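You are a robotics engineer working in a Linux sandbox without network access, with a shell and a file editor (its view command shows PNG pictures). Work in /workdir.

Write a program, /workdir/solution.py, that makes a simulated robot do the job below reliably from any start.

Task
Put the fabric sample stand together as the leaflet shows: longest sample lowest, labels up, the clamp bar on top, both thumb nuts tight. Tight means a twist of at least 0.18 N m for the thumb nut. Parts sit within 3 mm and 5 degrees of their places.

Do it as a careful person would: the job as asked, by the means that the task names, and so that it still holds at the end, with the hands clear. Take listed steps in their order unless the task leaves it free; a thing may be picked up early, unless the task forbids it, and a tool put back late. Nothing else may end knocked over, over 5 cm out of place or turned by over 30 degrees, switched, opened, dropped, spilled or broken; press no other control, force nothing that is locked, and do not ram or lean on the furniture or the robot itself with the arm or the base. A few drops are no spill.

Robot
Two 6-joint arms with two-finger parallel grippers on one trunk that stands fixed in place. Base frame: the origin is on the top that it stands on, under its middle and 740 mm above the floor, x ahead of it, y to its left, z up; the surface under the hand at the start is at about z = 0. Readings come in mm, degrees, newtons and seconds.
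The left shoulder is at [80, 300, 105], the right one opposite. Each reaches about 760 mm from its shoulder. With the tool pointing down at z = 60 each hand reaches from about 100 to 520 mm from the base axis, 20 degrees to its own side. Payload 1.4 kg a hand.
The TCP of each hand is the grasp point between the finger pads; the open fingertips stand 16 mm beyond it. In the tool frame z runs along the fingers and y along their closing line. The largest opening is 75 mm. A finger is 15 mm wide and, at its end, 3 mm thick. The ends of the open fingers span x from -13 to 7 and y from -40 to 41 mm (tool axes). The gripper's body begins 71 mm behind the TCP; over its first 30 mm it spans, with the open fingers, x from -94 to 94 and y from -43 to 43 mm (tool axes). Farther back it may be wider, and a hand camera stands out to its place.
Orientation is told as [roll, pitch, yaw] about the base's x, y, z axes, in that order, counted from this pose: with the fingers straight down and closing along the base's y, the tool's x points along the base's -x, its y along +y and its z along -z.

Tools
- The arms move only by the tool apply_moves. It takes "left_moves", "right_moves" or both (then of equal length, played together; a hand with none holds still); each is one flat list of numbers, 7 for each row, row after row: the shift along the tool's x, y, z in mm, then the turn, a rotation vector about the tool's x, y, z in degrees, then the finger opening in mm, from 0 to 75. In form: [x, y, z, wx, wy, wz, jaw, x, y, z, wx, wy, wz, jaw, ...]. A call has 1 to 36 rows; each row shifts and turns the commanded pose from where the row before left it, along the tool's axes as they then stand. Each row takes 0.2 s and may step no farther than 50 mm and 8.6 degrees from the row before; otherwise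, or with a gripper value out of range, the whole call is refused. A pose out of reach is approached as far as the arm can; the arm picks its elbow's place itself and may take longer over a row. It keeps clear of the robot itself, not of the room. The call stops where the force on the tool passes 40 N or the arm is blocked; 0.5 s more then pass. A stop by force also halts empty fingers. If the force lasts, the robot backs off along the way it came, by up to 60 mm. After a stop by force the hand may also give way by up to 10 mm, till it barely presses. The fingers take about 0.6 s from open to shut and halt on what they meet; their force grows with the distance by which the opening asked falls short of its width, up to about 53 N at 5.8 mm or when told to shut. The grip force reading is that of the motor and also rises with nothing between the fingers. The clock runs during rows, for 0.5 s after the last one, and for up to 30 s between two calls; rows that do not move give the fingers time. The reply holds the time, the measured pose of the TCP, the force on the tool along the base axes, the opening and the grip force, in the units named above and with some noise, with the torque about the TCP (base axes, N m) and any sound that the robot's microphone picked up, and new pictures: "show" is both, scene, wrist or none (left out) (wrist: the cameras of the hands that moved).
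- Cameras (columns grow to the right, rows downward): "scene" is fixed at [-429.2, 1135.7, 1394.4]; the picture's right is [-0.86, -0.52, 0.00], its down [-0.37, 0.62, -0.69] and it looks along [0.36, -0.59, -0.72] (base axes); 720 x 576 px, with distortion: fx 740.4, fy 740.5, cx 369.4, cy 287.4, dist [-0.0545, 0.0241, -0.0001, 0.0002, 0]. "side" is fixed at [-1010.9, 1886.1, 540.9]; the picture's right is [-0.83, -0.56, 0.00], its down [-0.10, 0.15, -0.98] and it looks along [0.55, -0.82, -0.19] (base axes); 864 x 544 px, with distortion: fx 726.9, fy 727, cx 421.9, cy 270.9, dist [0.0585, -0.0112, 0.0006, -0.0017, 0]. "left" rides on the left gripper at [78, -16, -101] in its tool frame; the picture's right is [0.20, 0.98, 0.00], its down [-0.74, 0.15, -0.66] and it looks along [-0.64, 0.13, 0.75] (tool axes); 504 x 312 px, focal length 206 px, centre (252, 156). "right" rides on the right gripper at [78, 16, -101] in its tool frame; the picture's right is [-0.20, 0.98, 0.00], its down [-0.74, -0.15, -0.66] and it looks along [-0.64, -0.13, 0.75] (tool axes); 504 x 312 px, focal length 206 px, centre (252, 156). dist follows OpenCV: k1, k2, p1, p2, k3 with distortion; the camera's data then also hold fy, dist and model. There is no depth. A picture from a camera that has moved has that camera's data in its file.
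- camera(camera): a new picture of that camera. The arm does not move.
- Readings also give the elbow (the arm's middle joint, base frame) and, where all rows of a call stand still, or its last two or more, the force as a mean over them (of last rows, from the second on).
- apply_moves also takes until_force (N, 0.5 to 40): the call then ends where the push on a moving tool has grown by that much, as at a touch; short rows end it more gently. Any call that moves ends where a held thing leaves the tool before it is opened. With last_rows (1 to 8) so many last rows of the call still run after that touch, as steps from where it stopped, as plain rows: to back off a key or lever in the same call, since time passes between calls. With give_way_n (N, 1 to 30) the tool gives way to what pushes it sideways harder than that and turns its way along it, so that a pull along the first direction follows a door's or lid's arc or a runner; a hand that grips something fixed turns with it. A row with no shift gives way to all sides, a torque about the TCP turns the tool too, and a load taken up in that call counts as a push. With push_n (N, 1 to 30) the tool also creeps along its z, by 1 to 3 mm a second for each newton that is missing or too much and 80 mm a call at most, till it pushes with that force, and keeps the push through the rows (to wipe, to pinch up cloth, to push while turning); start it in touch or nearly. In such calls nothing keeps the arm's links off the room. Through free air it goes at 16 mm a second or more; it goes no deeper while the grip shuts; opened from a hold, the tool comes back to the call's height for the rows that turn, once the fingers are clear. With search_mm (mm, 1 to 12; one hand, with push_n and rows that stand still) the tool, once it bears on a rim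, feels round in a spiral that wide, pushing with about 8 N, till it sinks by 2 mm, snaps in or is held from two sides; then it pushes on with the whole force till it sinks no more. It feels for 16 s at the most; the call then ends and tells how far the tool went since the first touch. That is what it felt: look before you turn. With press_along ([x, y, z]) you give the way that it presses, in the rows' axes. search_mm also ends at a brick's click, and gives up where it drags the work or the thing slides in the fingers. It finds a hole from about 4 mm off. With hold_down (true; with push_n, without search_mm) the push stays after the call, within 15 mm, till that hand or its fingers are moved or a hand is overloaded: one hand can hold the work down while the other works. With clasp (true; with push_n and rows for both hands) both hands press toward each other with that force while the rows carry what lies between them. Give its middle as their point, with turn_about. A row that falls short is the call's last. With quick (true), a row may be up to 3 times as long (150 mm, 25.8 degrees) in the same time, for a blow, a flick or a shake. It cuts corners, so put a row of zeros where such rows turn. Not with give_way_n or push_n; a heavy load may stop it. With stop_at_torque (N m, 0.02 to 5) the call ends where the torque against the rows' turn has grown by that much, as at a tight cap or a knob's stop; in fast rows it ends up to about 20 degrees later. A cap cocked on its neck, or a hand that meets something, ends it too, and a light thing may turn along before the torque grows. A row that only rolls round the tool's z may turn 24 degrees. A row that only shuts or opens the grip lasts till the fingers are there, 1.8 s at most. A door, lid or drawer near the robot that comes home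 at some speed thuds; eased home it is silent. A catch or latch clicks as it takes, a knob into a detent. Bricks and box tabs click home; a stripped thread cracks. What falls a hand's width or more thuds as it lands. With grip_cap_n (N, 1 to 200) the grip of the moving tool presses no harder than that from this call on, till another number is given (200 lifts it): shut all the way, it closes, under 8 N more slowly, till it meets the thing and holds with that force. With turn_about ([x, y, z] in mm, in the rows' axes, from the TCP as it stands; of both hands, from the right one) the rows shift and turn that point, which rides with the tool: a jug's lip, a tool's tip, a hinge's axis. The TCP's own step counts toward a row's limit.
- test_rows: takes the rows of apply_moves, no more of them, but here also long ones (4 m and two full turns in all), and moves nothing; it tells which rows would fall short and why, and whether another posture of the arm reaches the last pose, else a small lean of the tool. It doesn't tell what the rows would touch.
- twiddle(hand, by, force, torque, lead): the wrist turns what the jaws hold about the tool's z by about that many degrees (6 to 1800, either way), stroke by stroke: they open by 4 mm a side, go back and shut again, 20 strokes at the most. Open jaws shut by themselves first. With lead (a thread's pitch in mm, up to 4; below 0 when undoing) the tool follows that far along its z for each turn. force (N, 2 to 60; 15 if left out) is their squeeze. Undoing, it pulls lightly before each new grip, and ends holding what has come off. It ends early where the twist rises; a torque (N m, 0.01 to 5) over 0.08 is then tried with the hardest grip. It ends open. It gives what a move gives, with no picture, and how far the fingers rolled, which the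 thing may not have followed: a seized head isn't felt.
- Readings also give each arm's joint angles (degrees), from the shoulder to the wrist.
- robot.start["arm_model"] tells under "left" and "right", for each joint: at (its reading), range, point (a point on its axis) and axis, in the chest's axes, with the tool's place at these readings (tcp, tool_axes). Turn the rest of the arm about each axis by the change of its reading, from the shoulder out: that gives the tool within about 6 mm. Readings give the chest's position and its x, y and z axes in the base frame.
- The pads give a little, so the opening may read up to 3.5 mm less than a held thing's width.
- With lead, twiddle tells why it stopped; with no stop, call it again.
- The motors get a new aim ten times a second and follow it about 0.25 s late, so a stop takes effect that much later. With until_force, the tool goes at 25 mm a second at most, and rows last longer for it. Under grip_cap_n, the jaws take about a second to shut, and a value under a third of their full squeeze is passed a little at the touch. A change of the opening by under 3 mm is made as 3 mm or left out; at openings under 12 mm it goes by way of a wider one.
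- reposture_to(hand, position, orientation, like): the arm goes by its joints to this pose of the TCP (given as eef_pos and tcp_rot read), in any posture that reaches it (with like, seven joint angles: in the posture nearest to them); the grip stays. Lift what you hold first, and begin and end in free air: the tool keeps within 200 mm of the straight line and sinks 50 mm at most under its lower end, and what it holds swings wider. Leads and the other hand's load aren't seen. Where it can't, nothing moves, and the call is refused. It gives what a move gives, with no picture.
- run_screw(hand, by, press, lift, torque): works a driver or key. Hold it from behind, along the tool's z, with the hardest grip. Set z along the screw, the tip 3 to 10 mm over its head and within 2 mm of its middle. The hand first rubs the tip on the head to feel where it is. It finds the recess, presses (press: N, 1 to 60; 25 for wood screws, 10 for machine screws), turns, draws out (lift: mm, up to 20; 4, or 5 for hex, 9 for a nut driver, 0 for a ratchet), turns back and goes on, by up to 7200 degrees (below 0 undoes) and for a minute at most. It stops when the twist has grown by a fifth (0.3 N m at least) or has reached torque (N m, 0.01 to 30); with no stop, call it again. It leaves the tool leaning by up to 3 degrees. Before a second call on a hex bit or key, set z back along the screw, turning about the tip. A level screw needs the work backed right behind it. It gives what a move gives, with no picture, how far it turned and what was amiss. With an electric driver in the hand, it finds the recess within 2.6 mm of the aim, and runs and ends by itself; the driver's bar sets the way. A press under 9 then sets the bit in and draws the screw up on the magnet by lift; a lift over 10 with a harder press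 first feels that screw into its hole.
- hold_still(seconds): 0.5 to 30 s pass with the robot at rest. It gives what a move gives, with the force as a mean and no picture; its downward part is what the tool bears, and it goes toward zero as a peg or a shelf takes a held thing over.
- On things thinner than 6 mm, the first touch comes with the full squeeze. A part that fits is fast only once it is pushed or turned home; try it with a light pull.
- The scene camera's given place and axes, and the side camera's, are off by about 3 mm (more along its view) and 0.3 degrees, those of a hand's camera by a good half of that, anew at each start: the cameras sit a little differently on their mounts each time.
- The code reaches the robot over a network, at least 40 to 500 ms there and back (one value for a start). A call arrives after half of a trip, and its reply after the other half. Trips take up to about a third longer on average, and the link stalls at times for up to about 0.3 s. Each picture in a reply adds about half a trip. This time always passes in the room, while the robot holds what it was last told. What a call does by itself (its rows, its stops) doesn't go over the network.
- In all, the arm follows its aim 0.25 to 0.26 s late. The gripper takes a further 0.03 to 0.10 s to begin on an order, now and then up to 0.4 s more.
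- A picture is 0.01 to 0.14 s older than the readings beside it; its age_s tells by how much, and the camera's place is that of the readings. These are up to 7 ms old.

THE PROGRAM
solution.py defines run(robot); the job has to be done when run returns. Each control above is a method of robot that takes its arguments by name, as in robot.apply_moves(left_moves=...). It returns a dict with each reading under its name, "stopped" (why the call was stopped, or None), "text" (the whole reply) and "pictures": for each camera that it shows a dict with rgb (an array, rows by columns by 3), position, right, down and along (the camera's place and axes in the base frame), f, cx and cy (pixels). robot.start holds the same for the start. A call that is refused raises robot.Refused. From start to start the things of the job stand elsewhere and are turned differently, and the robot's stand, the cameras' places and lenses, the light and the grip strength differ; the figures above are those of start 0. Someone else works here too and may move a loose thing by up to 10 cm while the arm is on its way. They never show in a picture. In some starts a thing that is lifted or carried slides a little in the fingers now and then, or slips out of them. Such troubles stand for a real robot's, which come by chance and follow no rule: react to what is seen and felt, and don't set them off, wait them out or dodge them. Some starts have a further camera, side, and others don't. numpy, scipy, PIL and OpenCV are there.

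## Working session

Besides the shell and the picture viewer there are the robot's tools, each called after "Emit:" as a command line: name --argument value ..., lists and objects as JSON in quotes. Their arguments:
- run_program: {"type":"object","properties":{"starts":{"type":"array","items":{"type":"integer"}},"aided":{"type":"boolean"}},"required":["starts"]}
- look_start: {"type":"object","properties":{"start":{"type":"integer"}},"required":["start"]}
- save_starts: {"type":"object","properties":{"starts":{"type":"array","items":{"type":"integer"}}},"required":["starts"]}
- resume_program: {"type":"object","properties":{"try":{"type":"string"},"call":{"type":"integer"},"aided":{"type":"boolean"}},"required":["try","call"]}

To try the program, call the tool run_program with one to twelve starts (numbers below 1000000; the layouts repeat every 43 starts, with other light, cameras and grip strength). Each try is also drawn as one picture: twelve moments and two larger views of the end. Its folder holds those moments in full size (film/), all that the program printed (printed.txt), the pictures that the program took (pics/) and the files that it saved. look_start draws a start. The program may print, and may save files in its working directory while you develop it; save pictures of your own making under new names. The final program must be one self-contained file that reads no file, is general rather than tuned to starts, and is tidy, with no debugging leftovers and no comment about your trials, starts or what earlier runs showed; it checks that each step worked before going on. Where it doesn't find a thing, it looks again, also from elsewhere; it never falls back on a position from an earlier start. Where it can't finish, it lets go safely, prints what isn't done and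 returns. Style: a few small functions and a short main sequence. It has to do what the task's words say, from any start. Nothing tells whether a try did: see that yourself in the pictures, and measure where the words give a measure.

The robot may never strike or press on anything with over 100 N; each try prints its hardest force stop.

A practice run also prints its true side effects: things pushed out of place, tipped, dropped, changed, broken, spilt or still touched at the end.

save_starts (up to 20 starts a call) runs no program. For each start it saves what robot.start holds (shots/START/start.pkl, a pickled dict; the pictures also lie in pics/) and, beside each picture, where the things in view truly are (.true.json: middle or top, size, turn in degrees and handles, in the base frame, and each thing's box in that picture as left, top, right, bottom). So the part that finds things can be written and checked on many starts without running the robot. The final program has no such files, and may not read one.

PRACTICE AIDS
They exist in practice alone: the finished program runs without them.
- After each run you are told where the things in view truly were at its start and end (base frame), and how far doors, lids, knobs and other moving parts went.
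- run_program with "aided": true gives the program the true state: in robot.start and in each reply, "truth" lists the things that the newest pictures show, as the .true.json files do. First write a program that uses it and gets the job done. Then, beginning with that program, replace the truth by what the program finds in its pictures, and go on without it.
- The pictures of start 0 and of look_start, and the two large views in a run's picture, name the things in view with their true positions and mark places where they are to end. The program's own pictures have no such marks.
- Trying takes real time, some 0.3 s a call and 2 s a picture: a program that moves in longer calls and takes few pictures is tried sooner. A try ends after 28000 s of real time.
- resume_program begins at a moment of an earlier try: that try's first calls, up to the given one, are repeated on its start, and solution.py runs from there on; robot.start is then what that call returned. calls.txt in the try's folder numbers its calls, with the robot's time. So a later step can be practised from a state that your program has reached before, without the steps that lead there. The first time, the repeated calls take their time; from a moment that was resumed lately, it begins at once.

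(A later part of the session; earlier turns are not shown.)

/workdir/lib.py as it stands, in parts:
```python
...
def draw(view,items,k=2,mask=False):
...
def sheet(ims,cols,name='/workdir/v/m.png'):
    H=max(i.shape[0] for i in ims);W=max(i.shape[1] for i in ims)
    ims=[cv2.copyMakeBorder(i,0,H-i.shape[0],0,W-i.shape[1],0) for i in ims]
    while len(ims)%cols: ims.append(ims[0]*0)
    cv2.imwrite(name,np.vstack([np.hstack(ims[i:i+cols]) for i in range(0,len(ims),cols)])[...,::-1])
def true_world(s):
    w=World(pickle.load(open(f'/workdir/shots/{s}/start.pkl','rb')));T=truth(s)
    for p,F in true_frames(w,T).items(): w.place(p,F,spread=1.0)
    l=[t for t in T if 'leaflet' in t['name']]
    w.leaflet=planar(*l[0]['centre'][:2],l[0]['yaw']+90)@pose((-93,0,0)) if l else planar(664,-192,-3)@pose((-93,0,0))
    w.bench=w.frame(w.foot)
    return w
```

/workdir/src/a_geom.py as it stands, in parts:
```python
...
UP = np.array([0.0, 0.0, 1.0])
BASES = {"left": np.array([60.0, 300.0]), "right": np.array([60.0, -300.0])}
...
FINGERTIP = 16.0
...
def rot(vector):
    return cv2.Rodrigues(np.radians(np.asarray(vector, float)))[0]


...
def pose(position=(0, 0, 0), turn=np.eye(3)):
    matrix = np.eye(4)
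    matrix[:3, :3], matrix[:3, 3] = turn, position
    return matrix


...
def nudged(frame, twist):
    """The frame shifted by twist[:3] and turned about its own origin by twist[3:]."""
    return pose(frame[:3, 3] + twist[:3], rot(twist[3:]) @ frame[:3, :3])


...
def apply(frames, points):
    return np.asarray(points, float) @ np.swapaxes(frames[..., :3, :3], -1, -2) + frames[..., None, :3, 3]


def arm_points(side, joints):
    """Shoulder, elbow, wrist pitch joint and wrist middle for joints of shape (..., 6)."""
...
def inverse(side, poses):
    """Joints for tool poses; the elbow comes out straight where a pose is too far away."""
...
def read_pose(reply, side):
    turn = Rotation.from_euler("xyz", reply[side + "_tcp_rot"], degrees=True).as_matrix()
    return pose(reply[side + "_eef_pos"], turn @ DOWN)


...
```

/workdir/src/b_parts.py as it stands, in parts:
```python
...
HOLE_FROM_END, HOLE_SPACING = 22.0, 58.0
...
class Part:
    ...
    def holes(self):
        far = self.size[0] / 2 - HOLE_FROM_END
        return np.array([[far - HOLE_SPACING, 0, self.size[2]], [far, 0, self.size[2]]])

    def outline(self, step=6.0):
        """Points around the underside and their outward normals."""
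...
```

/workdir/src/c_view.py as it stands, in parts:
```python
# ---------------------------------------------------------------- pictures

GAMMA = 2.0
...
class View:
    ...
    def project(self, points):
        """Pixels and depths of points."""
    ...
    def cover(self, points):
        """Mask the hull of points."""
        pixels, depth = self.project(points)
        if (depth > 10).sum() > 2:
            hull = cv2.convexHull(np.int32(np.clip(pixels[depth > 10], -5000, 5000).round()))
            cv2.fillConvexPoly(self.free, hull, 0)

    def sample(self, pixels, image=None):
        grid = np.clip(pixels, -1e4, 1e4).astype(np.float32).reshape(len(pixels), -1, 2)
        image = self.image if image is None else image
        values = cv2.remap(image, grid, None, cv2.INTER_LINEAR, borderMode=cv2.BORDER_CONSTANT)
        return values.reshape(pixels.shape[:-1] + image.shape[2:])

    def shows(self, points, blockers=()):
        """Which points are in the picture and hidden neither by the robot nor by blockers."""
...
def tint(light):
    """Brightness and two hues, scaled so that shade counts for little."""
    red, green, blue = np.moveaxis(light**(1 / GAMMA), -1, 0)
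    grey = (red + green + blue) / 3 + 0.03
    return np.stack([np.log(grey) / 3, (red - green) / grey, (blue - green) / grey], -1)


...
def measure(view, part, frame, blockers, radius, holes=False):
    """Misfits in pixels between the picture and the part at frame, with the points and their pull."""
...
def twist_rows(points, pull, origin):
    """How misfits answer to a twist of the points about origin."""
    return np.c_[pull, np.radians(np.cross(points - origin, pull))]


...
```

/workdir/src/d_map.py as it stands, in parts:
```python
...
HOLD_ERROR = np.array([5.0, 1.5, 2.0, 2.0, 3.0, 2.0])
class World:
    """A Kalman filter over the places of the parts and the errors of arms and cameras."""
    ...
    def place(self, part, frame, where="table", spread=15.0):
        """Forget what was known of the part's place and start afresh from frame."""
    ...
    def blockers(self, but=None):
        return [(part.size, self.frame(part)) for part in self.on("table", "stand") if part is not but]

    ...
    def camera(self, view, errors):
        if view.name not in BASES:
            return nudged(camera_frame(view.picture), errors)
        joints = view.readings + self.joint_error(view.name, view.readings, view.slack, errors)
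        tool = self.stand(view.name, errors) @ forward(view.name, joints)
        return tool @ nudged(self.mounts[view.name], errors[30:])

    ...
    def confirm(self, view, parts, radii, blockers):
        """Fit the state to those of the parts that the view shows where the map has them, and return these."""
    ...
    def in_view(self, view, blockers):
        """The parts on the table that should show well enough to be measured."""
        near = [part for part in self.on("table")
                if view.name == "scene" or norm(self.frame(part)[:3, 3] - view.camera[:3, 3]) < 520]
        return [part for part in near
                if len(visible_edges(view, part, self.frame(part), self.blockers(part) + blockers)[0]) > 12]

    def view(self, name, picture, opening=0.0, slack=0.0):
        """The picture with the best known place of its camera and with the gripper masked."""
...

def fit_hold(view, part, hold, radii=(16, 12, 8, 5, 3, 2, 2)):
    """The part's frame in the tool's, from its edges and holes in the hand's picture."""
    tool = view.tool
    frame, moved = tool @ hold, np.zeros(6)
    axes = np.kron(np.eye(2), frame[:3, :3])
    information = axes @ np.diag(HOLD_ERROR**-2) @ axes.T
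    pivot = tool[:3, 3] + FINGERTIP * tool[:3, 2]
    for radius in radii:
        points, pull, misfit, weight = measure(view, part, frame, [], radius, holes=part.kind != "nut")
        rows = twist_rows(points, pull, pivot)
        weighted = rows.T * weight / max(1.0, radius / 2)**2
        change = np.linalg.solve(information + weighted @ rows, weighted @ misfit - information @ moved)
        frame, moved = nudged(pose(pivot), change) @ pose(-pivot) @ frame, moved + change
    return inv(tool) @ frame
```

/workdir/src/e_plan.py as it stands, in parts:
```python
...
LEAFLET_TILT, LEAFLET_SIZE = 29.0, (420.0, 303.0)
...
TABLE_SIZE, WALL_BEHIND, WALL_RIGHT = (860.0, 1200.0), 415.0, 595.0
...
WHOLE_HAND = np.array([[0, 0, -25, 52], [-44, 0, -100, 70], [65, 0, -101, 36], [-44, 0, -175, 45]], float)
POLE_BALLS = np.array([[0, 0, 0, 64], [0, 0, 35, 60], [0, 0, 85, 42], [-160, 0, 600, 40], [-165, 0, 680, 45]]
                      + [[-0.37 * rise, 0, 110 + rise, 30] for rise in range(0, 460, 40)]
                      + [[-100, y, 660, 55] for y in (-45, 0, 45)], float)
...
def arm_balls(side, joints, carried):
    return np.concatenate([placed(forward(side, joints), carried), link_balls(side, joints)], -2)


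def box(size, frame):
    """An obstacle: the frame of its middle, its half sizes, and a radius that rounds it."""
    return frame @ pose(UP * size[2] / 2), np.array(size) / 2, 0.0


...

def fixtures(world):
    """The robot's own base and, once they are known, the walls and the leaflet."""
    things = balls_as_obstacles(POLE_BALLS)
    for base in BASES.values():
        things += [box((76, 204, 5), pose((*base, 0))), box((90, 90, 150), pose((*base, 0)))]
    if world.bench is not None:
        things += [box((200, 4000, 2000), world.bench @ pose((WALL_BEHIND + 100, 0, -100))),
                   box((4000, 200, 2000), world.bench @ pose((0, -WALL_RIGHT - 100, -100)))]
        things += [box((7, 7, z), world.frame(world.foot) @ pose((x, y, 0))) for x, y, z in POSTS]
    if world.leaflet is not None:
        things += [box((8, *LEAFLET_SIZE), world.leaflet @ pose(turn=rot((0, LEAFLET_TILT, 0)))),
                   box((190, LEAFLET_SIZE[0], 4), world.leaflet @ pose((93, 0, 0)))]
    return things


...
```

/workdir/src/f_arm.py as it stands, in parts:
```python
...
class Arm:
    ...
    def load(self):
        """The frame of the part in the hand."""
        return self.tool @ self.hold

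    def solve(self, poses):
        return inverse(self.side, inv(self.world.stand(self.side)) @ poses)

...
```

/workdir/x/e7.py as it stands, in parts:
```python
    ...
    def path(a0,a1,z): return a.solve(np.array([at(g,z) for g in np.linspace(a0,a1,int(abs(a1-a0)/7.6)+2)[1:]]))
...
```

View /workdir/v/m.png

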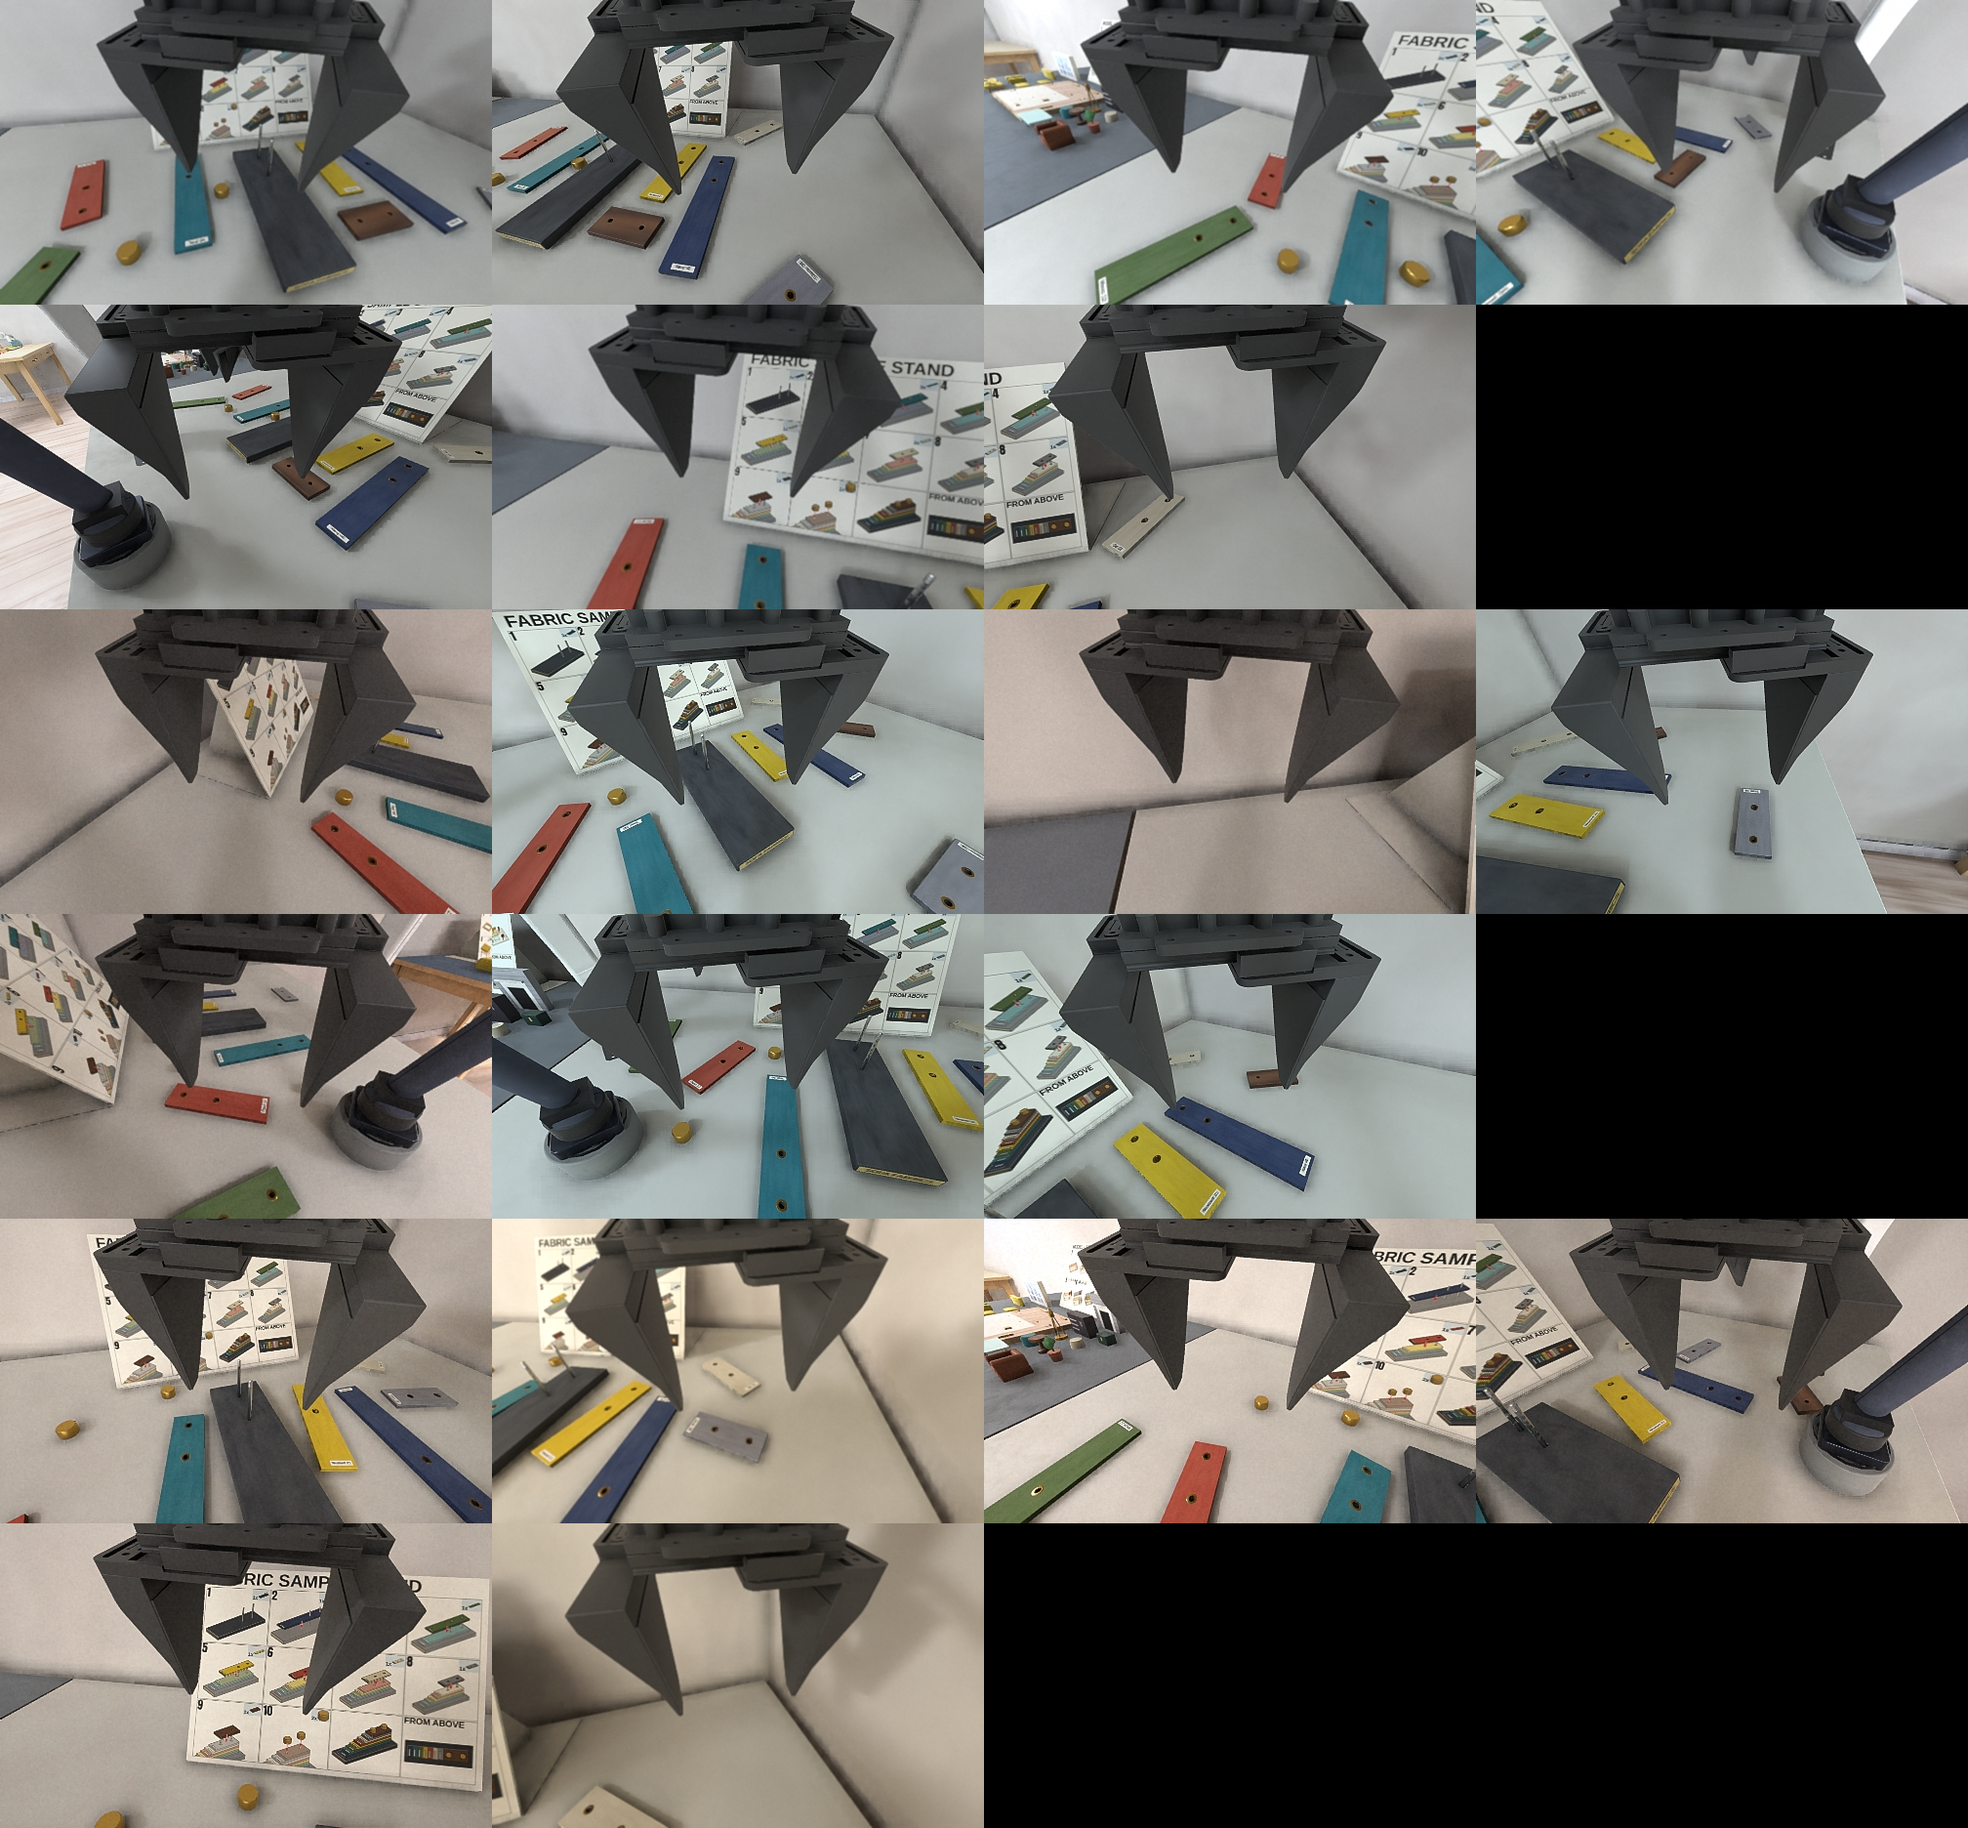

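```bash
cd /workdir
python3 - <<'E'
p='/workdir/src/d_map.py';s=open(p).read()
old=s[s.index('def fit_hold('):]
new='''def fit_frame(view, part, frame, pivot, spread, radii, blockers=()):
    """The part's frame that suits its edges and holes in the view; spread tells how far off it may be."""
    axes, moved = np.kron(np.eye(2), frame[:3, :3]), np.zeros(6)
    information = axes @ np.diag(spread**-2.0) @ axes.T
    for radius in radii:
        points, pull, misfit, weight = measure(view, part, frame, blockers, radius, holes=True)
        rows = twist_rows(points, pull, pivot)
        weighted = rows.T * weight / max(1.0, radius / 2)**2
        change = np.linalg.solve(information + weighted @ rows, weighted @ misfit - information @ moved)
        frame, moved = nudged(pose(pivot), change) @ pose(-pivot) @ frame, moved + change
    return frame


def fit_hold(view, part, hold):
    """The part's frame in the tool's, from the hand's picture."""
    tips = apply(view.tool, [FINGERTIP * UP])[0]
    return inv(view.tool) @ fit_frame(view, part, view.tool @ hold, tips, HOLD_ERROR, (16, 12, 8, 5, 3, 2, 2))
'''
s=s.replace(old,new);open(p,'w').write(s)
p='/workdir/src/b_parts.py';s=open(p).read()
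s=s.replace('''        far = self.size[0] / 2 - HOLE_FROM_END
        return np.array([[far - HOLE_SPACING, 0, self.size[2]], [far, 0, self.size[2]]])
''','''        far = self.size[0] / 2 - HOLE_FROM_END
        holes = np.array([[far - HOLE_SPACING, 0, self.size[2]], [far, 0, self.size[2]]])
        return holes if self.kind in ("sample", "bar") else holes[:0]
''');open(p,'w').write(s)
p='/workdir/src/c_view.py';s=open(p).read()
s=s.replace('''    def sample(self, pixels''','''    def cover_balls(self, balls):
        for pixel, depth, radius in zip(*self.project(balls[:, :3]), balls[:, 3]):
            if depth > radius + 20 and norm(pixel) < 5000:
                cv2.circle(self.free, np.int32(pixel).tolist(), int(self.picture["f"] * radius / depth), 0, -1)

    def sample(self, pixels''');open(p,'w').write(s)
E
cat > src/g_find.py <<'E'
# ---------------------------------------------------------------- finding things

CELL = 3.0
CELLS = np.stack(np.meshgrid(np.arange(-150, 1000, CELL), np.arange(-850, 850, CELL), [0], indexing="ij"), -1)[:, :, 0]
CUBE = np.array(list(product((-1, 1), repeat=3)))


def hide_robot(world, view):
    """Mask the arms, the pole and the leaflet."""
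    view.cover_balls(POLE_BALLS)
    for side, base in BASES.items():
        view.cover(CUBE * [40, 104, 4] + [*base, 4])
        if side != view.name:
            joints = world.postures[side]
            upper_arm = np.linspace([*base, 40, 52], [*arm_points(side, joints)[1], 42], 10)
            view.cover_balls(np.r_[upper_arm, arm_balls(side, joints, WHOLE_HAND)])
    if world.leaflet is not None:
        frame, half, _ = board(world.leaflet)
        view.cover(apply(frame, CUBE * half))


def top_view(world, view, height):
    """The view seen from above, in parts of the table's colour, and where that is known."""
    points = CELLS + UP * height
    rays = view.camera[:3, 3] - points
    known = view.shows(points) & (rays[..., 2] > 0.3 * norm(rays, axis=-1))
    if world.bench is not None:
        known &= (np.abs(apply(inv(world.bench), points)[..., :2]) < np.array(TABLE_SIZE) / 2 - 10).all(-1)
    else:
        known &= (points[..., 0] > 100) & (norm(points[..., :2] - [250, 0], axis=-1) < 450)
    colours = view.sample(view.project(points)[0])**(1 / GAMMA)
    if known.sum() > 500:
        bright = colours[known].sum(1) > np.percentile(colours[known].sum(1), 30)
        colours /= np.median(colours[known][bright], axis=0)
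    return colours, known
E
python3 - <<'E'
p='/workdir/src/e_plan.py';s=open(p).read()
s=s.replace('''def fixtures(world):''','''def board(leaflet):
    """The leaflet's board, from the frame of its lower edge."""
    return box((4, *LEAFLET_SIZE), leaflet @ pose(turn=rot((0, LEAFLET_TILT, 0))))


def fixtures(world):''')
s=s.replace('''        things += [box((8, *LEAFLET_SIZE), world.leaflet @ pose(turn=rot((0, LEAFLET_TILT, 0)))),
                   box((190, LEAFLET_SIZE[0], 4), world.leaflet @ pose((93, 0, 0)))]''','''        things += [board(world.leaflet), box((190, LEAFLET_SIZE[0], 4), world.leaflet @ pose((93, 0, 0)))]''')
open(p,'w').write(s)
E
cat >> lib.py <<'E'
SURVEYS=sorted(glob.glob('/workdir/runs/024_start*'))
def replay(d,w=None):
    """yields (world, name, picture, opening, slack) for each picture of a logged run, keeping world.postures"""
    L=pickle.load(open(d+'/log.pkl','rb'))
    width={s:75. for s in BASES}
    for e in L:
        r=e['reply']
        for s in BASES:
            if s+'_eef_pos' in r: w.postures[s]=inverse(s,read_pose(r,s));width[s]=r[s+'_width']
        if e['name']=='start': yield 'scene',r['pictures']['scene'],0,0
        if e['name']=='camera':
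            n=e['kw']['camera'];yield n,r['pictures'][n],width.get(n,0),e.get('slack',0)
def world_for(d,true=True):
    s=int(d.split('start')[-1]);w=World(pickle.load(open(d+'/log.pkl','rb'))[0]['reply']);tw=true_world(s%43)
    if true:
        for p,q in zip(w.parts,tw.parts): w.place(p,tw.frame(q),spread=1.0)
        w.bench,w.leaflet=tw.bench,tw.leaflet
    return w,tw
E
cat > t/col.py <<'E'
import sys;sys.path.insert(0,'/workdir')
from lib import *
C={};ims=[]
def stat(w,v,parts):
    col,known=top_view(w,v,8)
    for p in parts:
        P=apply(w.frame(p),p.outline()[0]*[.85,.55,1]+UP*p.size[2]) if p.kind!='nut' else apply(w.frame(p),p.outline()[0]*.5+UP*p.size[2])
        P=P[v.shows(P,w.blockers(p))]
        if len(P)<10: continue
        table=np.median(v.sample(v.project(CELLS[known]+UP*8)[0][None])[0]**.5/np.maximum(col[known],1e-3),0) if known.sum()<32000 else np.median((v.sample(v.project(CELLS+UP*8)[0])**.5/np.maximum(col,1e-3))[known],0)
        C.setdefault((p.name if p.kind!='nut' else 'nut',v.name=='scene'),[]).append(np.median(v.sample(v.project(P)[0])**.5,0)/table)
for d in SURVEYS:
    w,_=world_for(d);seen=set()
    for n,pic,op,sl in replay(d,w):
        v=w.view(n,pic,op,sl);hide_robot(w,v);ex=w.in_view(v,[])
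        ok=w.confirm(v,ex,(16,12,8,5,3,2,2) if n not in seen and n!='scene' else (6,4,3,2,2),[])
        if n not in seen: print(d[-3:],n,len(ex),len(ok),w.state[w.slots[n]][:6],end='; ')
        if len(ok)>1: seen.add(n)
        stat(w,v,ok)
        if d==SURVEYS[3] and len(ims)<6: ims.append(draw(v,[(p,w.frame(p)) for p in ok],1,True))
    print()
for s in range(46):
    w=true_world(s);v=w.view('scene',pickle.load(open(f'/workdir/shots/{s}/start.pkl','rb'))['pictures']['scene']);hide_robot(w,v)
    stat(w,v,w.confirm(v,w.in_view(v,[]),(6,4,3,2,2),[]))
for k,c in sorted(C.items()):
    c=np.array(c);t=tint(c**2);print(k,len(c),np.median(c,0),'tint',np.median(t,0),'sd',t.std(0),'maxdev',norm(t-np.median(t,0),axis=1).max().round(2))
sheet(ims,3)
E
python3 t/col.py
```

```text
134 scene 10 10 [-0.35  0.46  1.03 -0.14  0.16 -0.24]; 134 left 6 6 [ 0.16  0.81  0.3   1.8  -0.08 -0.9 ]; 134 right 5 5 [ 0.07 -0.27 -0.   -1.13  0.41  1.13]; 
138 scene 9 8 [ 1.85 -0.41  0.98 -0.22 -0.34 -0.19]; 138 left 7 0 [0. 0. 0. 0. 0. 0.]; 138 right 6 6 [ 0.17 -0.24 -0.11  0.19 -0.37  1.99]; 138 left 3 0 [0. 0. 0. 0. 0. 0.]; 138 left 5 1 [-0.21  0.05  0.05 -0.02 -0.71 -1.08]; 138 left 2 0 [-0.21  0.05  0.05 -0.02 -0.71 -1.08]; 
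141 scene 10 10 [ 1.77 -1.61  2.51 -0.06 -0.35 -0.15]; 141 left 9 9 [-0.14 -0.28 -0.06 -0.29  0.62 -0.87]; 141 right 5 5 [ 0.08 -0.23  0.02 -0.66  0.39  1.1 ]; 
143 scene 11 10 [-0.75  0.25 -1.67  0.1   0.27  0.12]; 143 left 4 0 [0. 0. 0. 0. 0. 0.]; 143 right 6 1 [-0.5   0.36  0.54  1.08 -1.49  2.23]; 143 left 1 1 [ 0.09 -0.63 -0.72 -0.63 -0.19 -3.84]; 143 right 4 3 [-0.5   0.66  0.66  1.97 -1.01  2.7 ]; 143 left 5 0 [ 0.1  -0.63 -0.72 -0.63 -0.18 -3.84]; 143 left 0 0 [ 0.1  -0.63 -0.72 -0.63 -0.18 -3.84]; 
147 scene 9 9 [ 3.62 -1.17  0.27 -0.04 -0.04 -0.05]; 147 left 4 4 [ 0.07 -0.09 -0.1  -0.31  0.32  1.08]; 147 right 8 8 [ 0.08  0.25  0.19  0.52  1.49 -0.39]; 
148 scene 10 10 [ 1.86 -0.33 -2.71  0.03 -0.27  0.12]; 148 left 6 6 [-0.13  0.31 -0.09 -0.24  1.04 -4.63]; 148 right 3 3 [-0.34  0.63  0.45  0.65 -1.17  3.29]; 
151 scene 11 11 [-0.25  2.92  4.75 -0.02  0.12  0.14]; 151 left 3 3 [-0.23 -0.17 -0.04 -0.14 -0.22 -0.55]; 151 right 8 8 [-0.21  0.24  0.15  1.2   0.32 -1.85]; 
157 scene 9 9 [ 0.48  0.24 -0.14  0.01 -0.37 -0.2 ]; 157 left 4 4 [-0.06 -0.04 -0.04  0.42  0.85 -2.44]; 157 right 9 9 [ 0.15 -0.13 -0.04  0.47  0.09  2.95]; 
158 scene 11 11 [ 2.77  0.05 -1.43 -0.08 -0.02  0.01]; 158 left 6 5 [-0.24 -0.26  0.04 -0.96  0.37 -4.37]; 158 right 4 4 [-0.32  0.01  0.15  0.51 -0.8  -2.79]; 
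163 scene 11 11 [-0.8   0.81 -0.2  -0.15 -0.1  -0.19]; 163 left 3 1 [ 0.07  0.06  0.03 -0.08  0.22  0.85]; 163 right 7 5 [-0.45  0.6   0.23  1.55 -1.09 -0.23]; 163 left 0 0 [ 0.07  0.06  0.03 -0.08  0.22  0.85]; 163 left 3 0 [ 0.07  0.06  0.03 -0.08  0.21  0.81]; 
166 scene 10 10 [ 0.27 -1.02 -2.25 -0.18  0.09 -0.02]; 166 left 5 5 [ 0.04 -0.27  0.06 -0.62 -0.06  2.54]; 166 right 6 6 [-0.56  0.38  0.08  0.27 -2.21 -1.96]; 
169 scene 11 11 [ 1.71 -0.94 -2.46 -0.16 -0.06 -0.13]; 169 left 4 3 [-0.14  0.39  0.16  1.25  1.14 -0.06]; 169 right 6 6 [-0.13 -0.12 -0.09  0.52 -0.14 -1.09]; 
('beige sample', False) 19 [1.05 1.01 0.96] tint [ 0.01  0.03 -0.05] sd [0.02 0.   0.01] maxdev 0.04
('beige sample', True) 59 [0.9  0.86 0.8 ] tint [-0.04  0.04 -0.07] sd [0.02 0.01 0.01] maxdev 0.05
('clamp bar', False) 17 [0.53 0.4  0.34] tint [-0.27  0.29 -0.14] sd [0.02 0.02 0.02] maxdev 0.07
('clamp bar', True) 73 [0.48 0.35 0.29] tint [-0.3   0.32 -0.16] sd [0.02 0.02 0.02] maxdev 0.11
('foot', False) 42 [0.37 0.38 0.41] tint [-0.29 -0.03  0.07] sd [0.03 0.01 0.01] maxdev 0.07
('foot', True) 71 [0.33 0.34 0.36] tint [-0.33 -0.03  0.07] sd [0.02 0.01 0.01] maxdev 0.06
('green sample', False) 23 [0.5  0.6  0.42] tint [-0.21 -0.19 -0.34] sd [0.02 0.01 0.01] maxdev 0.06
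('green sample', True) 77 [0.5  0.61 0.42] tint [-0.21 -0.2  -0.35] sd [0.02 0.01 0.01] maxdev 0.09
('grey sample', False) 13 [0.72 0.72 0.8 ] tint [-0.08 -0.01  0.09] sd [0.02 0.01 0.01] maxdev 0.04
('grey sample', True) 67 [0.62 0.63 0.68] tint [-0.13 -0.    0.08] sd [0.03 0.01 0.01] maxdev 0.11
('navy sample', False) 30 [0.33 0.38 0.55] tint [-0.27 -0.13  0.39] sd [0.02 0.01 0.04] maxdev 0.11
('navy sample', True) 77 [0.28 0.33 0.48] tint [-0.31 -0.13  0.39] sd [0.02 0.01 0.04] maxdev 0.11
('nut', False) 39 [0.86 0.69 0.33] tint [-0.14  0.27 -0.53] sd [0.06 0.08 0.15] maxdev 0.61
('nut', True) 120 [0.77 0.6  0.29] tint [-0.18  0.29 -0.55] sd [0.05 0.04 0.06] maxdev 0.64
('red sample', False) 28 [0.89 0.44 0.38] tint [-0.17  0.74 -0.11] sd [0.02 0.03 0.01] maxdev 0.08
('red sample', True) 73 [0.86 0.42 0.35] tint [-0.18  0.78 -0.11] sd [0.01 0.03 0.01] maxdev 0.16
('teal sample', False) 33 [0.31 0.61 0.7 ] tint [-0.19 -0.53  0.15] sd [0.03 0.03 0.02] maxdev 0.13
('teal sample', True) 66 [0.28 0.58 0.66] tint [-0.21 -0.56  0.16] sd [0.02 0.03 0.01] maxdev 0.16
('yellow sample', False) 37 [1.07 0.93 0.31] tint [-0.08  0.17 -0.79] sd [0.02 0.01 0.03] maxdev 0.1
('yellow sample', True) 69 [0.97 0.84 0.26] tint [-0.11  0.19 -0.81] sd [0.02 0.01 0.05] maxdev 0.34
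```

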